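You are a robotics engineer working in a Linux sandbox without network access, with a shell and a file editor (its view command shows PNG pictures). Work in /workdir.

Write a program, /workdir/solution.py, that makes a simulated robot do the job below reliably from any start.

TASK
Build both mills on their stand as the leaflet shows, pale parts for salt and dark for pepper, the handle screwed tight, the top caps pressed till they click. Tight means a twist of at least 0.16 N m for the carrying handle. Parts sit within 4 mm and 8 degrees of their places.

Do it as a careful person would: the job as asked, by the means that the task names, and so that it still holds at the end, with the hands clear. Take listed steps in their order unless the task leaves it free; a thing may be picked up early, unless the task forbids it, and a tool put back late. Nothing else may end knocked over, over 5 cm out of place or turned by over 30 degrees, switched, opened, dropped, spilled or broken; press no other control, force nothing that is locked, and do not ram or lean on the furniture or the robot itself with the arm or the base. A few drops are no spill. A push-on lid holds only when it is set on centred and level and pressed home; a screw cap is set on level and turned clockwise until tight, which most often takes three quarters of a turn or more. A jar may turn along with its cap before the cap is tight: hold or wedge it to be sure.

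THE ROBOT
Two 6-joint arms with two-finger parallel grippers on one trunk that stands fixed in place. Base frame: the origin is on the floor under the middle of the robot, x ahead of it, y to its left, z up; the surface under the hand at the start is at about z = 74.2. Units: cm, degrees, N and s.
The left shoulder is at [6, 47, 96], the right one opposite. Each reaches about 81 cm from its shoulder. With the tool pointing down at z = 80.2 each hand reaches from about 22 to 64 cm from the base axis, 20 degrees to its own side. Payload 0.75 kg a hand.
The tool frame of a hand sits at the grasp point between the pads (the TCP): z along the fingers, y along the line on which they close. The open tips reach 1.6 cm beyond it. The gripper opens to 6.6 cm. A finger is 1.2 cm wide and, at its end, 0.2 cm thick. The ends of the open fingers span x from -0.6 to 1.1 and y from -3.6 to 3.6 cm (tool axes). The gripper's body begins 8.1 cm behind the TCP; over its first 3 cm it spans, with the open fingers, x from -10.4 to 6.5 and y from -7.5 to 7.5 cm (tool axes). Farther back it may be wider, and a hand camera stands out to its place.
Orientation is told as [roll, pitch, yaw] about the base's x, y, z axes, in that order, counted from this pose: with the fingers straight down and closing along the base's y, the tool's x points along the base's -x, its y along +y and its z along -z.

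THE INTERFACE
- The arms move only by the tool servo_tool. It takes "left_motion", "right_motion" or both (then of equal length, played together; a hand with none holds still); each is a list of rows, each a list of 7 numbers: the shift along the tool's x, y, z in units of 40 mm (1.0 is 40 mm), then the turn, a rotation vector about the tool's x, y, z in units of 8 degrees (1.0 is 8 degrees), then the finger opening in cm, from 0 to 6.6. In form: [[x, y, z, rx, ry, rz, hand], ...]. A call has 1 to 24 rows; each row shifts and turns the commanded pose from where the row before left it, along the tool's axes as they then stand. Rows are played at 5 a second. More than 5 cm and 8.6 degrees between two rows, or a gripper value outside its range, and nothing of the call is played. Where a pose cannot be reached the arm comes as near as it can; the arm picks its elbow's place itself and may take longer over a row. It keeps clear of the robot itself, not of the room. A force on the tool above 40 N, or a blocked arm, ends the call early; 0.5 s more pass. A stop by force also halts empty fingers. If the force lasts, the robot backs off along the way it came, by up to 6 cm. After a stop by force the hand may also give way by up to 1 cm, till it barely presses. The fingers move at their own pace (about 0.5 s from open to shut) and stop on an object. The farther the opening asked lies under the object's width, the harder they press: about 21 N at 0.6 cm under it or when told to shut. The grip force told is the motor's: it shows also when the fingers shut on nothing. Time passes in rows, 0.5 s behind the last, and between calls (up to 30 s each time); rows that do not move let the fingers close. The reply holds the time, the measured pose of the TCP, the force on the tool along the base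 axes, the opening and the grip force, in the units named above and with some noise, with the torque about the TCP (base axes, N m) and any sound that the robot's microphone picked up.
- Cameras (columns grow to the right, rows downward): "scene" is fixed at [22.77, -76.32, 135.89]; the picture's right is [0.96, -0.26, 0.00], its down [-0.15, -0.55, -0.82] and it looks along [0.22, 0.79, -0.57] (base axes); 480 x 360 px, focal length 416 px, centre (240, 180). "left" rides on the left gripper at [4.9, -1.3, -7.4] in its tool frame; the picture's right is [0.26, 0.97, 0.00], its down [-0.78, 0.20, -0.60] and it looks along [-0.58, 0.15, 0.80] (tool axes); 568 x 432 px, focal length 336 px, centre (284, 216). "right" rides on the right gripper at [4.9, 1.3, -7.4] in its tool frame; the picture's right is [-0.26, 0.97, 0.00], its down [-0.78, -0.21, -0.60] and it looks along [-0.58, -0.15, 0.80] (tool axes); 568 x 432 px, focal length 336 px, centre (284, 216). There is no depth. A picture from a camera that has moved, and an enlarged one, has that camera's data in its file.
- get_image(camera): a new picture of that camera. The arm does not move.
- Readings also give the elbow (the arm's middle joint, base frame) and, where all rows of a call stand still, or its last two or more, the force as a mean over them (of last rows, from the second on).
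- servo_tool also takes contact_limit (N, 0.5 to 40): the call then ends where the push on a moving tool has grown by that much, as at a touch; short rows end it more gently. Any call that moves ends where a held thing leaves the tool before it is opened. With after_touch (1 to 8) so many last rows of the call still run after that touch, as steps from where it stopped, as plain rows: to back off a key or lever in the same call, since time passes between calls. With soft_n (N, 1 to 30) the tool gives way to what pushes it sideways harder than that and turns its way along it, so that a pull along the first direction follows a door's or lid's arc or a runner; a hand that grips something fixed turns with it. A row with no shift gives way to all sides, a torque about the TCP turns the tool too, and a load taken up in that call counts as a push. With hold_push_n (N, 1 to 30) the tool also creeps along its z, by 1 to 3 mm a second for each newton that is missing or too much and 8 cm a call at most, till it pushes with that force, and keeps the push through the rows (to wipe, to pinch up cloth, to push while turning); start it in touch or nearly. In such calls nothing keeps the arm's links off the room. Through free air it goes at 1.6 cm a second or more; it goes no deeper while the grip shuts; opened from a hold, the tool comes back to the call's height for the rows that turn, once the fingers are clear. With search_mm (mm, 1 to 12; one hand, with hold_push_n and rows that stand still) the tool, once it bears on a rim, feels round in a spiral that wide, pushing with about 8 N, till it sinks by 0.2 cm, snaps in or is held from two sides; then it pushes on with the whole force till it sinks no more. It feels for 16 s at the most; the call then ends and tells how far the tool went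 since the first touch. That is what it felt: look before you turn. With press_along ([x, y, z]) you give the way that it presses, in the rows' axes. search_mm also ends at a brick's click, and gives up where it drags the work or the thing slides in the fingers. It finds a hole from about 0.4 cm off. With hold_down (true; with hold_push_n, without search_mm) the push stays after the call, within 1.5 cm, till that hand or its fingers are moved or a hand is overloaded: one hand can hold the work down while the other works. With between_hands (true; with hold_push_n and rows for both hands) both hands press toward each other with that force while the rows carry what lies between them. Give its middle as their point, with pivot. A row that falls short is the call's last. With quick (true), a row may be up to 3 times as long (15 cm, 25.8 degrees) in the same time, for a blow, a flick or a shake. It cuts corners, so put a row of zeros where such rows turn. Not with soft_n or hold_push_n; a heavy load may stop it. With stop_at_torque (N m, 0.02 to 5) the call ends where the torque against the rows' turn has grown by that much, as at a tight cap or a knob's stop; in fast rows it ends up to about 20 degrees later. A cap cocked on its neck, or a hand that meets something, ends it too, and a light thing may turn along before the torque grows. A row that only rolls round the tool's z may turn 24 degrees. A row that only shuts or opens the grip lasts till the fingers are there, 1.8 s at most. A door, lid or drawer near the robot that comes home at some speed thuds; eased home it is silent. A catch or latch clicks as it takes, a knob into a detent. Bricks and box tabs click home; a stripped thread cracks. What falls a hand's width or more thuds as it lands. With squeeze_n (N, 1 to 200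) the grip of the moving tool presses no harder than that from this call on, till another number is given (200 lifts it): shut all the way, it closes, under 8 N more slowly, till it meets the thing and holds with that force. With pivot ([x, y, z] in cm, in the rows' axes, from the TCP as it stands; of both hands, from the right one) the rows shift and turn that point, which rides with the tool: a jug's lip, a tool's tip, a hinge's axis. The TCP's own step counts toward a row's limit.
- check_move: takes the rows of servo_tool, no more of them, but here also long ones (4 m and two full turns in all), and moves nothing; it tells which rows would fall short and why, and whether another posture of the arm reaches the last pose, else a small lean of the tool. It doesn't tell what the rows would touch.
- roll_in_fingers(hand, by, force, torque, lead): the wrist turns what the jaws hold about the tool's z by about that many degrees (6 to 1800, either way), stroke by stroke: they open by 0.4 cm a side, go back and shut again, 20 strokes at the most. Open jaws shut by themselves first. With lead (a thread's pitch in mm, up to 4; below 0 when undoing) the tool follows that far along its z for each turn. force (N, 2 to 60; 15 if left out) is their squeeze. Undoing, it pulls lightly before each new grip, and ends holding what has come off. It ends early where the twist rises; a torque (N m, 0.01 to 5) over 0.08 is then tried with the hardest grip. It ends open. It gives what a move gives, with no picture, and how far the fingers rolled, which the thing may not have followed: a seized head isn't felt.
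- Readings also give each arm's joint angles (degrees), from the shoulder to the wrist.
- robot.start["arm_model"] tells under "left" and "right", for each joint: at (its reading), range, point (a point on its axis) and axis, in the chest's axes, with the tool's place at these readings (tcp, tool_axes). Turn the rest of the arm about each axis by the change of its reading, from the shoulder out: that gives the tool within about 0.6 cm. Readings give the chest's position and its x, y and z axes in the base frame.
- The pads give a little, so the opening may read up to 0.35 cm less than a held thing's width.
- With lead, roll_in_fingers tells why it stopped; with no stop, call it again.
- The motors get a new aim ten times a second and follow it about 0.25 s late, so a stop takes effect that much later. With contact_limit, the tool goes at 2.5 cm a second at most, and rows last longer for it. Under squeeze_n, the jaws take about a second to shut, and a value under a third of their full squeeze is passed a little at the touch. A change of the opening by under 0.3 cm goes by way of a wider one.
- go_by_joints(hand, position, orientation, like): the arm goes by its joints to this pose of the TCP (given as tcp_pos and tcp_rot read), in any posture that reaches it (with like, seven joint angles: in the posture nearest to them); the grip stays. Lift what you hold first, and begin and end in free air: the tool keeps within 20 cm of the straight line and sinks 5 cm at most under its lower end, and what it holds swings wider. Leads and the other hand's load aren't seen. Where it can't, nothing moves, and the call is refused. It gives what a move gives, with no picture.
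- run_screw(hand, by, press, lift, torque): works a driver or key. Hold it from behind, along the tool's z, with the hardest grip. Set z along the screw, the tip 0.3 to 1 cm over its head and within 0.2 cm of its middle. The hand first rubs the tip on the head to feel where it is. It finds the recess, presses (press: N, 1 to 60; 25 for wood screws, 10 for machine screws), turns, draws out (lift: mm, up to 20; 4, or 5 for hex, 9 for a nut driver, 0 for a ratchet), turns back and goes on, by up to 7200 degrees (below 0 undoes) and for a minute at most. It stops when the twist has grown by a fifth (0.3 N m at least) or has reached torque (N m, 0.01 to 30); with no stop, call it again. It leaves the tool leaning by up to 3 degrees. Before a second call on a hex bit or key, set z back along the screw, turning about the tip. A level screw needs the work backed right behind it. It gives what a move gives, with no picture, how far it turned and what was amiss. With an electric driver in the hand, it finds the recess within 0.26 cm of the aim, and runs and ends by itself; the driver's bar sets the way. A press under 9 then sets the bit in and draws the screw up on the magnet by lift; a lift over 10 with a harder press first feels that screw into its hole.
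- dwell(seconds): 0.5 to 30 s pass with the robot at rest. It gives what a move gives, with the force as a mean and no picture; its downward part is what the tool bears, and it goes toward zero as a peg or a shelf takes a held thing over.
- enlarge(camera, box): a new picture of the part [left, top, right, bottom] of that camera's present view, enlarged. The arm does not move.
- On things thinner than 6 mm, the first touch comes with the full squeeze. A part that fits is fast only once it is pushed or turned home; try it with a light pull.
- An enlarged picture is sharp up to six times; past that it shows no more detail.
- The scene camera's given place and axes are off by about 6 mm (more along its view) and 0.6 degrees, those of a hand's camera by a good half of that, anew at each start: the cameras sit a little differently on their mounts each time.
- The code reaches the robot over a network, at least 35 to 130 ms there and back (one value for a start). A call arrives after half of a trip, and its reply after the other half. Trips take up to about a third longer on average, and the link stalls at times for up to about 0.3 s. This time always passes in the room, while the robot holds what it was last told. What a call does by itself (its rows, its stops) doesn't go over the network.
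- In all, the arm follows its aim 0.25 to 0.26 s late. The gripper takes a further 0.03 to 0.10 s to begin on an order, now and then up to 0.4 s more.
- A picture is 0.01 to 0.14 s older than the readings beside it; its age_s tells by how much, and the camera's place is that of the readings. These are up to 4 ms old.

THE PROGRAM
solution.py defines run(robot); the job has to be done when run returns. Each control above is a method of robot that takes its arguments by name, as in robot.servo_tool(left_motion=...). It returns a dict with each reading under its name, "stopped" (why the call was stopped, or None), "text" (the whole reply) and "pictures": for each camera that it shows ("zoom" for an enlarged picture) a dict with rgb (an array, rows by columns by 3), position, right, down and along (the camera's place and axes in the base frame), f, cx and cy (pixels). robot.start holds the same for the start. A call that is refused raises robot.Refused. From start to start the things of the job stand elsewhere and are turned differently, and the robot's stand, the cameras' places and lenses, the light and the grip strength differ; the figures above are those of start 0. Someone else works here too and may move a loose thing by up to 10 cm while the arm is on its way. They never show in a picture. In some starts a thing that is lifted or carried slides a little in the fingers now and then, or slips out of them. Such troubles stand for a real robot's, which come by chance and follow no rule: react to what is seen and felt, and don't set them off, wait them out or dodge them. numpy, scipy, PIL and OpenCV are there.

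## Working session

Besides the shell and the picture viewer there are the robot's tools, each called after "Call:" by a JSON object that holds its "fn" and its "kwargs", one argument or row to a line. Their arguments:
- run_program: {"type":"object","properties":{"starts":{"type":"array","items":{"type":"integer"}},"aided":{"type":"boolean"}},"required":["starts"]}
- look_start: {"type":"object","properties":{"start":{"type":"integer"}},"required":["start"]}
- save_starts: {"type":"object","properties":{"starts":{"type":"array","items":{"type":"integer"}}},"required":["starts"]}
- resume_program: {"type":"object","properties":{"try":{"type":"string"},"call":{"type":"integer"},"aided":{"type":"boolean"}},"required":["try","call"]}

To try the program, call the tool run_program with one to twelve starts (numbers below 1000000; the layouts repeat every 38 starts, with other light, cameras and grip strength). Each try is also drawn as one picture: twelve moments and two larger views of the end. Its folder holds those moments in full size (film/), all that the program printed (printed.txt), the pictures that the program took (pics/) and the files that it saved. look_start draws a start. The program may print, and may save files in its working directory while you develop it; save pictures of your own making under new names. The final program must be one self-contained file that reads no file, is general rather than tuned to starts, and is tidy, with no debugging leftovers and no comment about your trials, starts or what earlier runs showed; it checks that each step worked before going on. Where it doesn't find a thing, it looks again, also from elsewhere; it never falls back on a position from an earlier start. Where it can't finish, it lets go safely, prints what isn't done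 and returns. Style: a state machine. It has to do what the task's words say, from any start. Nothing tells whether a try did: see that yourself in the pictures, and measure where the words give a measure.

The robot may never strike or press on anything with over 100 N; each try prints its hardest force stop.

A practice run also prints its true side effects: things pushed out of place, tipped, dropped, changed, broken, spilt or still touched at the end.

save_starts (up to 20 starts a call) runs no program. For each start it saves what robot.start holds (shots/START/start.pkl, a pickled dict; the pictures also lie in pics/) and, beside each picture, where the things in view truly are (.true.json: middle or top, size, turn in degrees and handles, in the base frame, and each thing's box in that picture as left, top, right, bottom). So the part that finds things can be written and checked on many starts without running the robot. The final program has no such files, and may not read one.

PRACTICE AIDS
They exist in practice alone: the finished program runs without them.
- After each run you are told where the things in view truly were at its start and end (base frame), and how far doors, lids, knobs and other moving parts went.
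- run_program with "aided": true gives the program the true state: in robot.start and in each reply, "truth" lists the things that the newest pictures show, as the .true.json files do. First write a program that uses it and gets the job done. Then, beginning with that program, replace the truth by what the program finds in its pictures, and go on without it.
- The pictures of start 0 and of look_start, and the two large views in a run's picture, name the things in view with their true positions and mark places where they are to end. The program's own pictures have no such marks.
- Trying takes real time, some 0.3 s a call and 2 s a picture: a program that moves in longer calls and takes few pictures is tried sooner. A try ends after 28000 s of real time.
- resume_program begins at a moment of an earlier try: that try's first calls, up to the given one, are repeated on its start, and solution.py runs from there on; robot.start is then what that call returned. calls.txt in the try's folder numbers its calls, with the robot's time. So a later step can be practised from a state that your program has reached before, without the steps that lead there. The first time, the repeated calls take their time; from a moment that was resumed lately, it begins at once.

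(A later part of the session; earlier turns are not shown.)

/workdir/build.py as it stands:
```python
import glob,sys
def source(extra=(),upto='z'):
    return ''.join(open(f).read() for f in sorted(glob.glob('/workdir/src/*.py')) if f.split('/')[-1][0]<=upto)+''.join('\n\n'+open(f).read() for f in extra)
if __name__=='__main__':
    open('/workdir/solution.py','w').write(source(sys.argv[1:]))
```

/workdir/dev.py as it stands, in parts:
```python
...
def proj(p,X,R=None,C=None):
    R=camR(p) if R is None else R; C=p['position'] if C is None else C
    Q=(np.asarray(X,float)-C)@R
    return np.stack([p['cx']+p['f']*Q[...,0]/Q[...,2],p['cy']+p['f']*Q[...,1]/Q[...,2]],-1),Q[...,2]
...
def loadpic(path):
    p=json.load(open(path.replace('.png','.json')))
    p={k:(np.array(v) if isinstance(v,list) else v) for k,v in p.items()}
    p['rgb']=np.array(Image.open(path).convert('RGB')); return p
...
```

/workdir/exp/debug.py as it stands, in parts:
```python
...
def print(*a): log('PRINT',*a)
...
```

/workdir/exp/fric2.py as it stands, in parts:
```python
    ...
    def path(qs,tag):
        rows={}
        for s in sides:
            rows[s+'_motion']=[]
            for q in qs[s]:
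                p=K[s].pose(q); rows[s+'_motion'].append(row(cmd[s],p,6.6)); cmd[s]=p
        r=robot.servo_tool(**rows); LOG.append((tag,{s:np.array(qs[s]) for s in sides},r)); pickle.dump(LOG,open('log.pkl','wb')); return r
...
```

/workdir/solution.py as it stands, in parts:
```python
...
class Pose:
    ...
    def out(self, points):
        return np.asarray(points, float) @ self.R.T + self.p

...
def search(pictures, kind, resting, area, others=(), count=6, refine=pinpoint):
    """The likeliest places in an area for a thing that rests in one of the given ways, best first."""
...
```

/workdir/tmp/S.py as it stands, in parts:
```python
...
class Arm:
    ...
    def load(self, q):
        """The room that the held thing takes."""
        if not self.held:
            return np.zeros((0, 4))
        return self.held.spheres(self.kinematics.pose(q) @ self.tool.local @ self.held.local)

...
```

View /workdir/runs/037_start54/film.png

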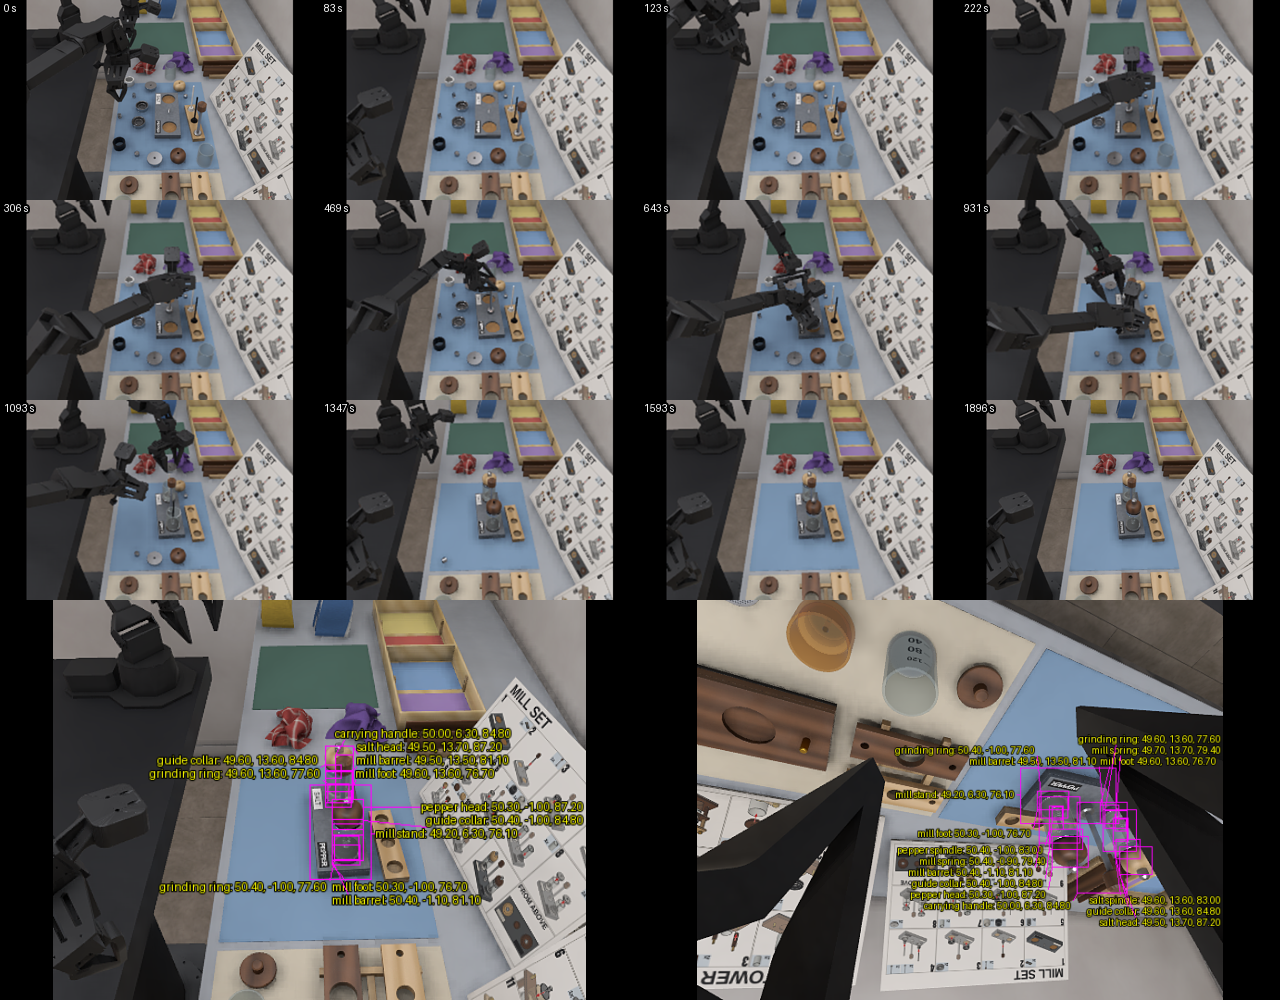

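```bash
cd /workdir && python3 - <<'EOF'
import glob,os,json,numpy as np,cv2
from PIL import Image
ims=[]
for n in (48,49,51,54,55,57,58,60,61,62):
    fs=sorted(glob.glob(f'runs/037_start{n}/pics/*.png'),key=lambda f:int(os.path.basename(f).split('_')[0]))
    z=[f for f in fs[-4:] if 'zoom' in f]
    print(n,[os.path.basename(f) for f in fs[-4:]])
    f=z[0] if len(z)<3 else z[-2]
    j=json.load(open(f.replace('.png','.json'))); im=np.array(Image.open(f).convert('RGB'))
    if j['down'][2]>0: im=im[::-1,::-1]
    im=np.ascontiguousarray(cv2.resize(im,(480,360))); cv2.putText(im,str(n),(5,25),0,0.9,(255,255,0),2); ims.append(im)
ims+= [ims[0]*0]*2
Image.fromarray(np.vstack([np.hstack(ims[i:i+4]) for i in (0,4,8)])).save('tmp/ends.png')
EOF
```

```text
48 ['976_zoom.png', '982_right.png', '983_zoom.png', '984_zoom.png']
49 ['1380_right.png', '1381_zoom.png', '1388_right.png', '1389_zoom.png']
51 ['1009_right.png', '1010_zoom.png', '1017_right.png', '1018_zoom.png']
54 ['1335_right.png', '1337_right.png', '1348_right.png', '1349_zoom.png']
55 ['1167_right.png', '1168_zoom.png', '1175_right.png', '1176_zoom.png']
57 ['1169_zoom.png', '1175_right.png', '1176_zoom.png', '1177_zoom.png']
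58 ['1163_zoom.png', '1171_right.png', '1172_zoom.png', '1173_zoom.png']
60 ['1398_zoom.png', '1409_right.png', '1410_zoom.png', '1411_zoom.png']
61 ['927_right.png', '928_zoom.png', '935_right.png', '936_zoom.png']
62 ['994_right.png', '995_zoom.png', '1004_right.png', '1005_zoom.png']
```

View /workdir/tmp/ends.png

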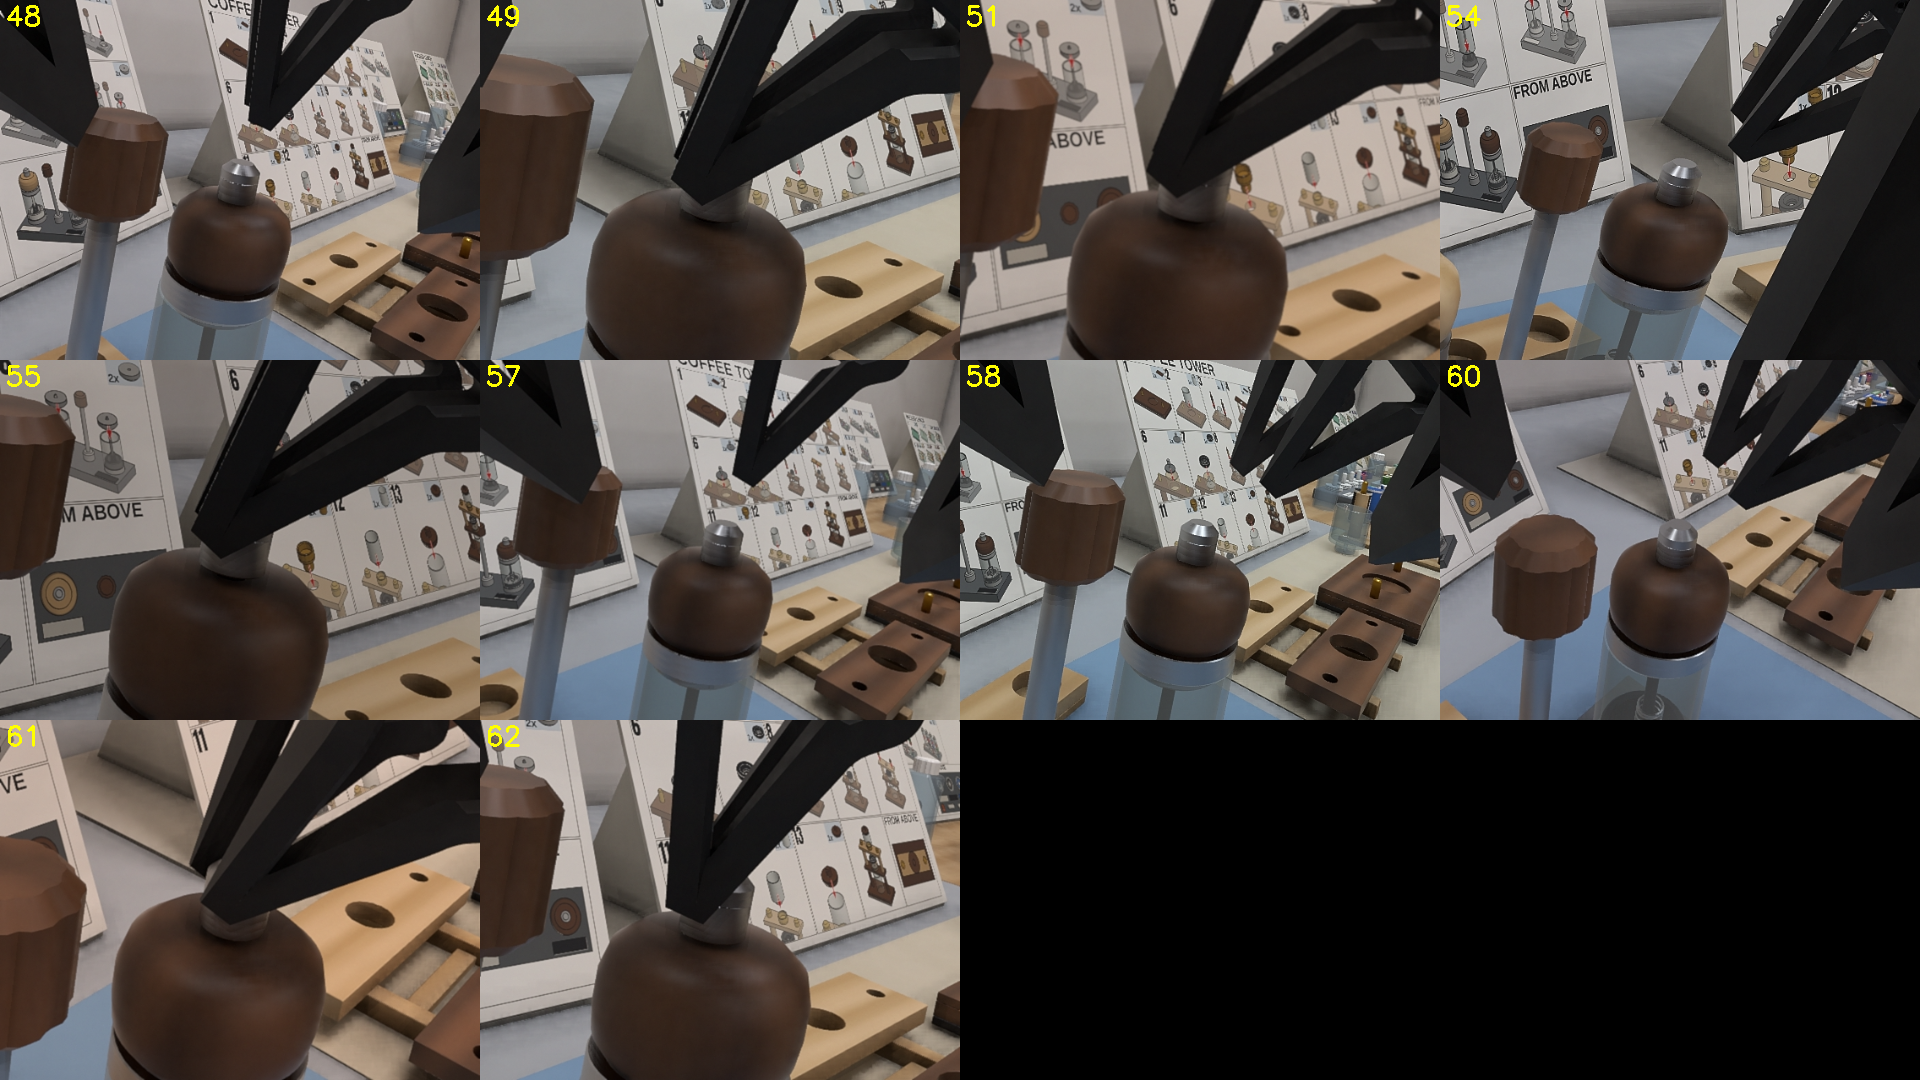

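```bash
cd /workdir && python3 - <<'EOF'
import glob,os,json,numpy as np,cv2
from PIL import Image
from dev import loadpic,proj
salt={48:(47.3,2.9),49:(47.3,2.8),51:(48.7,3.3),54:(49.6,13.6),55:(51.5,7.8),57:(51.0,1.5),58:(52.1,16.8),60:(52.1,17.6),61:(52.8,16.3),62:(49.4,1.9)}
pep={48:(48.1,-11.8),49:(48.4,-11.9),51:(49.6,-11.4),54:(50.4,-1.0),55:(51.2,-6.8),57:(49.9,-13.2),58:(51.4,2.1),60:(51.9,2.9),61:(52,1.7),62:(48.7,-13)}
rows=[]
for n in salt:
    fs=sorted(glob.glob(f'runs/037_start{n}/pics/*.png'),key=lambda f:int(os.path.basename(f).split('_')[0]))
    ims=[]
    # latest hand-camera pictures that show the salt cap, and the two rings
    for pt,half,back in ((np.r_[salt[n],89.0],4.0,40),(np.r_[salt[n],79.0],5.0,260),(np.r_[pep[n],79.0],5.0,260)):
        best=None
        for k,f in enumerate(fs[::-1][:back]):
            p=loadpic(f); uv,d=proj(p,pt); H,W=p['rgb'].shape[:2]; r=half*p['f']/max(d,1)
            if d<5 or not (0.7*r<uv[0]<W-0.7*r and 0.7*r<uv[1]<H-0.7*r): continue
            c=cv2.getRectSubPix(p['rgb'],(int(2*r),int(2*r)),tuple(map(float,uv)))
            if p['down'][2]>0: c=c[::-1,::-1]
            dark=(c.max(2)<45).mean(); side=abs(p['along'][2])
            sc=min(r,110)/110-3*dark-(k/back)*(1.2 if back<100 else 0.3)-0.5*side
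            if best is None or sc>best[0]: best=(sc,c)
        ims.append(cv2.resize(np.ascontiguousarray(best[1]),(190,190),interpolation=cv2.INTER_CUBIC) if best else np.zeros((190,190,3),np.uint8))
    im=np.vstack(ims); cv2.putText(im,str(n),(5,25),0,0.8,(255,255,0),2); rows.append(im)
Image.fromarray(np.hstack(rows)).save('tmp/ends2.png')
EOF
```

```text
(no output)
```

View /workdir/tmp/ends2.png

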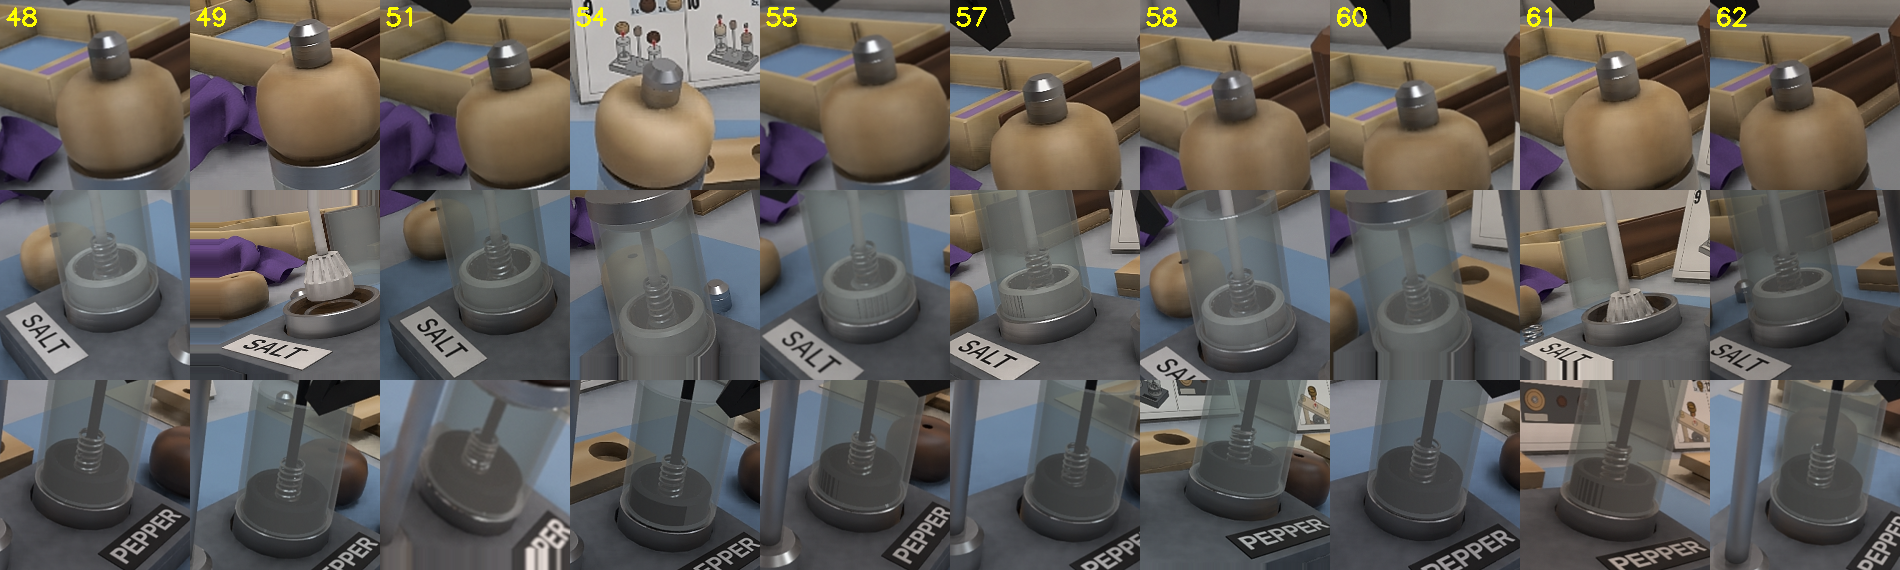

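```bash
cd /workdir && python3 - <<'EOF'
import glob,os,json,numpy as np,cv2
from PIL import Image
from dev import loadpic,proj
salt={49:(47.3,2.8),61:(52.8,16.3)}
rows=[]
for n in salt:
    fs=sorted(glob.glob(f'runs/037_start{n}/pics/*.png'),key=lambda f:int(os.path.basename(f).split('_')[0]))
    ims=[]; pt=np.r_[salt[n],79.0]
    for f in fs[::-1]:
        p=loadpic(f); uv,d=proj(p,pt); H,W=p['rgb'].shape[:2]; r=4.5*p['f']/max(d,1)
        if d<5 or r<70 or not (0.6*r<uv[0]<W-0.6*r and 0.6*r<uv[1]<H-0.6*r): continue
        c=cv2.getRectSubPix(p['rgb'],(int(2*r),int(2*r)),tuple(map(float,uv)))
        if p['down'][2]>0: c=c[::-1,::-1]
        im=cv2.resize(np.ascontiguousarray(c),(230,230),interpolation=cv2.INTER_CUBIC); cv2.putText(im,'%d %s'%(n,os.path.basename(f)[:-4]),(5,20),0,0.6,(255,255,0),2); ims.append(im)
        if len(ims)==14: break
    rows.append(np.hstack(ims[::2]))
Image.fromarray(np.vstack(rows)).save('tmp/ends3.png')
EOF
grep -l "No click" runs/*/out.txt runs/*/printed.txt; n=$(grep -n "No click" runs/035_start52/out.txt | cut -d: -f1); sed -n $((n-22)),$((n+6))p runs/035_start52/out.txt | cut -c1-200; grep "!!" runs/035_start52/out.txt; cat runs/0[23]*/out.txt | grep "!!" | awk '{print $NF}' | sort | uniq -c
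```

```text
runs/035_start52/out.txt
runs/037_start49/printed.txt
   settle 911 +0 [-0.09  0.01  0.01] -> [-0.09  0.01  0.01] [-0.18  0.26  0.14] True
      play 913 r 5 err [-0.11 -0.12 -0.64] [-0.01  0.72 -0.14 -0.44  0.04  0.12] F [5.1, 2.6, -7.3] M [0.06, -0.28, -0.13] w 1.58 33.5
913 carry ('cap', 'pepper') t=1332 real=2049 cpu=142
      play 914 r 13 err [ 0.08 -0.11  0.2 ] [-0.07 -0.22  0.05 -0.26 -0.01 -0.08] F [-7.5, -7.0, 1.1] M [-0.17, 0.3, 0.01] w 1.58 32.7
914 align ('cap', 'pepper') t=1335 real=2055 cpu=142
      play 915 r 3 err [-0.04 -0.06  0.19] [ 0.15 -0.35  0.29 -0.73 -0.18  0.75] F [1.6, 0.9, 3.5] M [-0.28, 0.21, 0.02] w 1.58 33.1
      play 916 l 17 err [-0.8   0.01  0.12] [-0.43 -0.82  0.87 -0.56  0.62  0.78] F [-7.9, 8.8, 1.6] M [0.21, 0.18, -0.15] w 6.59 0.0
   see 918 x1 0.75 rl cap:0.81(43)/0.86(36) spindle:0.76(16)/0.93(14) moved [0.22 0.03 0.05] tilt 0.7 
      play 920 r 2 err [ 0.02  0.09 -0.04] [ 0.02  0.15 -0.15  0.16 -0.03 -0.02] F [1.9, 1.8, 4.4] M [-0.25, 0.25, -0.02] w 1.58 32.9
   settle 919 +1 [ 0.19 -0.06  1.09] -> [0.   0.09 0.03] [-0.22  0.44 -0.32] True
   see 922 x1 0.77 rl cap:0.84(43)/0.89(37) spindle:0.64(10)/0.93(14) moved [ 0.07  0.02 -0.03] tilt 0.3 
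   settle 923 +0 [-0.01  0.04 -0.11] -> [-0.01  0.04 -0.11] [-0.28  0.28 -0.34] True
923 thread ('cap', 'pepper') t=1346 real=2076 cpu=143
      play 924 r 4 err [0.14 0.11 0.28] [-0.06  0.04 -0.59  0.26  0.36  0.24] F [2.4, 2.1, 5.7] M [-0.16, 0.26, -0.03] w 1.58 32.8
   see 926 x1 0.62 rl cap:0.76(43)/0.60(34) moved [ 0.03 -0.    0.07] tilt 1.6 
926 lower ('cap', 'pepper') t=1348 real=2087 cpu=144
926 press ('cap', 'pepper') t=1348 real=2087 cpu=144
      play 927 r 2 err [0.13 0.1  0.56] [ 0.08 -0.48 -0.03 -0.37 -0.36  0.65] F [-9.7, -8.3, 2.2] M [0.34, -0.17, 0.02] w 1.58 33.6
      play 928 r 3 err [0.36 0.32 0.91] [ 0.01 -0.39 -0.68  0.04 -0.38 -0.14] F [4.6, 4.5, 13.7] M [-0.27, 0.32, -0.04] w 1.58 33.3
      play 929 r 4 err [0.5  0.32 1.27] [ 0.01 -0.82 -0.42 -0.36 -0.98  0.65] F [4.9, 3.6, 17.7] M [0.1, 0.03, 0.0] w 1.58 33.2
      play 930 r 5 err [0.31 0.21 1.64] [-0.02 -1.47 -0.1  -0.06 -0.59 -0.05] F [10.2, 7.3, 23.5] M [-0.13, 0.24, -0.05] w 1.58 33.3
   see 934 x1 0.66 rl cap:0.66(41)/0.80(32) moved [0.02 0.08 0.13] tilt 2.3 
PRINT No click was heard, but the pepper cap lies flush after a hard press.
934 centre ('cap', 'pepper') t=1356 real=2132 cpu=145
935 release ('cap', 'pepper') t=1358 real=2140 cpu=145
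      play 938 r 6 err [-0.06  0.01 -0.3 ] [ 0.    0.1   0.45  0.21 -0.58  0.09] F [12.0, 9.3, -2.3] M [0.18, -0.23, 0.0] w 3.91 0.1
938 inspect ('cap', 'pepper') t=1362 real=2148 cpu=145
   see 940 x1 0.69 rl cap:0.71(63)/0.78(66) moved [ 0.14  0.16 -0.06] tilt 1.5 
940 choose  t=1362 real=2152 cpu=146
   !! 897 servo_tool None snap
     12 None
      1 pop
     95 snap
      1 snap']
      5 thud
```

View /workdir/tmp/ends3.png

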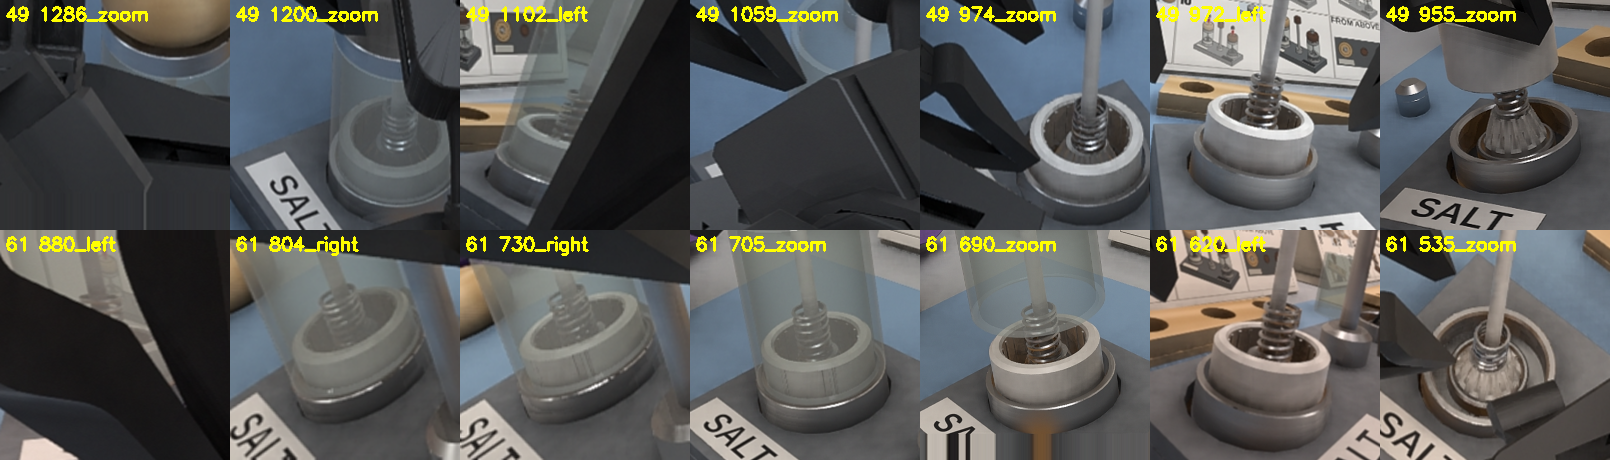

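```bash
cd /workdir; for f in runs/035_start3[89] runs/035_start4[025] runs/035_start5[023]; do echo "== $f"; grep -A1 "None snap" $f/out.txt | grep play | cut -c1-150;  awk '/ thread \(.cap/{p=1} /centre \(.cap|release \(.cap/{p=0} p&&/play|press|!!/{ if($1=="play") printf "[z%s] ", $0~/err/?gensub(/.*err \[ *[^ ]+ +[^ ]+ +([^ \]]+) *\].*F \[[^,]*,[^,]*, ([^\]]*)\].*/,"\\1 F\\2",1):""; else if($1=="!!") printf "SNAP "; else printf "| "} END{print ""}' $f/out.txt; done; grep -B6 -A4 " pop" runs/0[23]*/out.txt | cut -c1-210
```

```text
== runs/035_start38
      play 862 l 4 err [0.06 0.01 0.21] [ 0.17 -0.15 -0.08 -0.66  0.06  0.79] F [2.7, -2.6, 4.9] M [0.37, 0.21, 0.03] w 1.59 31.6
      play 898 r 2 err [0.05 0.18 0.49] [ 0.14 -0.43  0.02 -0.16 -0.42  0.31] F [5.0, 2.9, 11.6] M [-0.02, 0.3, -0.02] w 1.57 32.0
SNAP [z0.21 F4.9] | [z0.33 F6.7] | SNAP [z0.49 F11.6] 
== runs/035_start39
      play 958 l 2 err [ 0.08 -0.25  0.47] [-0.07 -0.2  -0.22 -0.14 -0.45  0.08] F [3.0, -4.9, 9.2] M [0.32, 0.23, 0.01] w 1.61 31.2
      play 986 r 4 err [0.05 0.04 0.26] [ 0.03 -0.29  0.14 -0.19 -0.41  0.3 ] F [0.4, 1.5, 5.5] M [-0.26, 0.23, -0.05] w 1.6 31.1
[z0.3 F6.0] | SNAP [z0.47 F9.2] SNAP [z0.26 F5.5] | 
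== runs/035_start40
      play 865 l 4 err [ 0.11 -0.16  0.29] [-0.08 -0.13 -0.23  0.16 -0.2  -0.02] F [3.5, -3.6, 5.1] M [0.25, 0.1, -0.03] w 1.59 29.4
      play 895 r 5 err [ 0.09 -0.01  0.21] [-0.14 -0.26  0.14  0.27 -0.33 -0.18] F [5.5, 6.0, 8.8] M [-0.19, 0.21, 0.02] w 1.58 30.3
SNAP [z0.29 F5.1] | SNAP [z0.21 F8.8] | 
== runs/035_start42
      play 880 l 5 err [ 0.11 -0.09  0.28] [-0.03 -0.09 -0.31  0.08  0.06 -0.18] F [2.5, -1.0, 6.2] M [0.25, 0.13, 0.04] w 1.59 27.9
      play 910 r 4 err [0.07 0.09 0.32] [-0.04 -0.05 -0.46  0.23  0.31 -0.07] F [3.0, 4.1, 7.5] M [-0.35, 0.21, 0.02] w 1.59 27.8
SNAP [z0.28 F6.2] | SNAP [z0.32 F7.5] | 
== runs/035_start45
      play 905 l 5 err [ 0.07 -0.06  0.2 ] [-0.01 -0.03 -0.27  0.12  0.08 -0.21] F [6.5, -7.1, 6.6] M [0.29, 0.19, -0.02] w 1.57 32.9
      play 937 r 5 err [ 0.02 -0.04  0.26] [-0.13 -0.32  0.11  0.8  -0.07 -0.95] F [1.5, 2.5, 5.3] M [-0.3, 0.1, 0.0] w 1.57 33.2
SNAP [z0.2 F6.6] | SNAP [z0.26 F5.3] | 
== runs/035_start50
      play 931 l 4 err [ 0.05 -0.01  0.22] [ 0.02 -0.12 -0.14  0.05  0.07 -0.06] F [16.7, -18.0, 3.8] M [0.21, 0.15, 0.05] w 1.58 33.3
      play 964 r 2 err [0.2  0.06 0.47] [-0.05 -0.3  -0.2   0.51 -0.13 -0.21] F [1.2, 2.3, 7.7] M [-0.12, -0.18, -0.18] w 1.59 33.1
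SNAP [z0.22 F3.8] | [z0.31 F4.9] | SNAP [z0.47 F7.7] 
== runs/035_start52
      play 897 l 2 err [ 0.13 -0.17  0.51] [-0.01 -0.28 -0.19 -0.1  -0.35  0.35] F [-9.8, 9.7, 2.6] M [-0.18, -0.16, 0.0] w 1.53 33.2
[z0.32 F6.9] | SNAP [z0.51 F2.6] [z0.28 F5.7] | [z0.56 F2.2] [z0.91 F13.7] [z1.27 F17.7] [z1.64 F23.5] | 
== runs/035_start53
      play 982 l 2 err [ 0.16 -0.19  0.47] [-0.04 -0.34 -0.04  0.09 -0.62  0.16] F [9.5, -9.5, 11.6] M [0.09, 0.06, 0.01] w 1.56 33.0
      play 1016 r 3 err [0.27 0.17 0.42] [-0.08 -0.28 -0.06  0.14 -0.81  0.05] F [3.0, 1.5, 9.6] M [-0.06, -0.1, -0.03] w 1.58 33.3
[z0.33 F2.6] | SNAP [z0.47 F11.6] [z0.57 F4.5] | SNAP [z0.42 F9.6] 
runs/033_start35/out.txt-      play 1142 l 1 err [-0.   -0.08 -0.55] [-0.14  0.48  0.08  0.18 -0.34  0.  ] F [12.9, -10.2, -1.6] M [0.04, 0.26, -0.14] w 6.58 0.1
runs/033_start35/out.txt-   see 1145 x13 0.17 rls cap:0.41(70)/0.54(49)/0.32(41) spindle:0.27(30)/0.15(37)/0.12(37) moved [0.02 0.06 0.22] tilt 2.1 
runs/033_start35/out.txt-      play 1146 r 2 err [-0.06  0.02  0.21] [ 0.06 -0.23 -0.01 -0.01  0.11  0.36] F [-12.3, -10.2, -5.5] M [0.17, -0.29, 0.02] w 1.56 31.5
runs/033_start35/out.txt-PRINT Trouble in 'align': the cap is not seen clearly
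runs/033_start35/out.txt-1146 recover ('cap', 'pepper') t=1661 real=3085 cpu=272
runs/033_start35/out.txt-1147 carry ('cap', 'pepper') t=1662 real=3089 cpu=272
runs/033_start35/out.txt:   !! 1149 servo_tool stopped in row 13 (right hand): the force on the tool passed its limit at 42 N (the readings are from after the stop); the commanded pose is now the measured one p
runs/033_start35/out.txt:   TEXT t: 1668.8 | left_tcp_pos: [45.27, -0.54, 98.44] | left_tcp_rot: [2.2, -48.7, -81.6] | left_ft_force: [1.5, -1.2, 1.1] | left_ft_torque: [0.11, 0.09, -0.17] | left_width: 6.58 | 
runs/033_start35/out.txt-      play 1149 r 26 err [0.68 1.41 3.69] [ 0.41 -4.81 -1.35 -0.18  2.03  3.29] F [-2.9, -0.6, 2.4] M [-0.01, -0.15, -0.18] w 0.82 30.7
runs/033_start35/out.txt-PRINT Trouble in 'carry': stopped in row 13 (right hand): the force on the tool passed its limit at 42 N (the readings are from after the stop); the commanded pose is now the measured o
runs/033_start35/out.txt-1149 recover ('cap', 'pepper') t=1669 real=3104 cpu=272
runs/033_start35/out.txt-      play 1153 r 6 err [-0.04 -0.1  -0.16] [-0.02  0.16  0.05 -0.29 -0.   -0.48] F [4.1, 4.3, -6.7] M [0.04, -0.21, -0.22] w 3.91 0.2
```

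```bash
cd /workdir && python3 - <<'EOF'
import re,glob,numpy as np
for f in sorted(glob.glob('runs/035_*/out.txt')):
    strokes=[];cur=None
    for l in open(f):
        if re.match(r'\d+ screw',l): cur=[];strokes.append(cur)
        elif re.match(r'\d+ \w+',l): cur=None
        elif cur is not None and 'play' in l: cur.append(float(re.search(r'M \[[^,]*,[^,]*, ([^\]]*)\]',l).group(1)))
    full=[s for s in strokes[:-1] if len(s)==9]; base=np.median(full,axis=0); last=np.array(strokes[-1])
    print(f.split('/')[1],'strokes',len(strokes),'twist over friction, last stations:',np.round((last-base[:len(last)])[-3:],2))
EOF
for n in 48 49 51 54 55 57 58 60 61 62; do cmp -s solution.py runs/037_start$n/solution.py && echo -n "same "; done; echo; grep -n "#" solution.py | grep -v -- "-----" | cut -c1-150; grep -n "print(" solution.py | cut -c1-140
```

```text
035_start38 strokes 14 twist over friction, last stations: [0.2  0.26 0.41]
035_start39 strokes 15 twist over friction, last stations: [0.12 0.26 0.35]
035_start40 strokes 14 twist over friction, last stations: [0.05 0.22 0.27]
035_start42 strokes 15 twist over friction, last stations: [0.16 0.27 0.26]
035_start43 strokes 14 twist over friction, last stations: [0.31 0.15 0.33]
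035_start45 strokes 14 twist over friction, last stations: [0.22 0.12 0.32]
035_start47 strokes 17 twist over friction, last stations: [0.08 0.22 0.28]
035_start50 strokes 14 twist over friction, last stations: [0.08 0.23 0.35]
035_start52 strokes 14 twist over friction, last stations: [0.06 0.19 0.32]
035_start53 strokes 14 twist over friction, last stations: [0.17 0.27 0.42]
same same same same same same same same same same 
84:# Shapes of the kit's parts, in cm
269:# Fitting shapes and cameras to the edges in pictures
610:# The arm's kinematics
677:# The robot: its shape, its soft joints and its cameras
992:# Planning grips and ways
1144:# Finding things on the table
1274:# The kit: what goes where, and how it is best taken there
1283:# seat: the part's base above the stand's underside; contact, heights, depth: where the fingers take it;
1284:# gates: the narrow places that its base passes on the way down.
1485:# Looking over the whole table
1492:# Where a hand looks, from which way and how steeply: x, y, heading, slope (mirrored for the right hand).
1646:# The job: a state machine in which each state returns the next one
1652:# Held up by a seat, the soft arm strays outwards by this share of the depth that it is aimed under it.
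1682:    # ---- Moving ----
1747:    # ---- Seeing ----
1875:    # ---- States ----
1676:            print(f"Trouble in '{state.__name__}': {trouble}")
2116:            print(f"No click was heard, but the {self.goal.step.mill} cap lies flush after a hard press.")
2174:            print("Not done: " + ", ".join(left))
2176:            print("Both mills are built, the handle is tight and the caps are home.")
```

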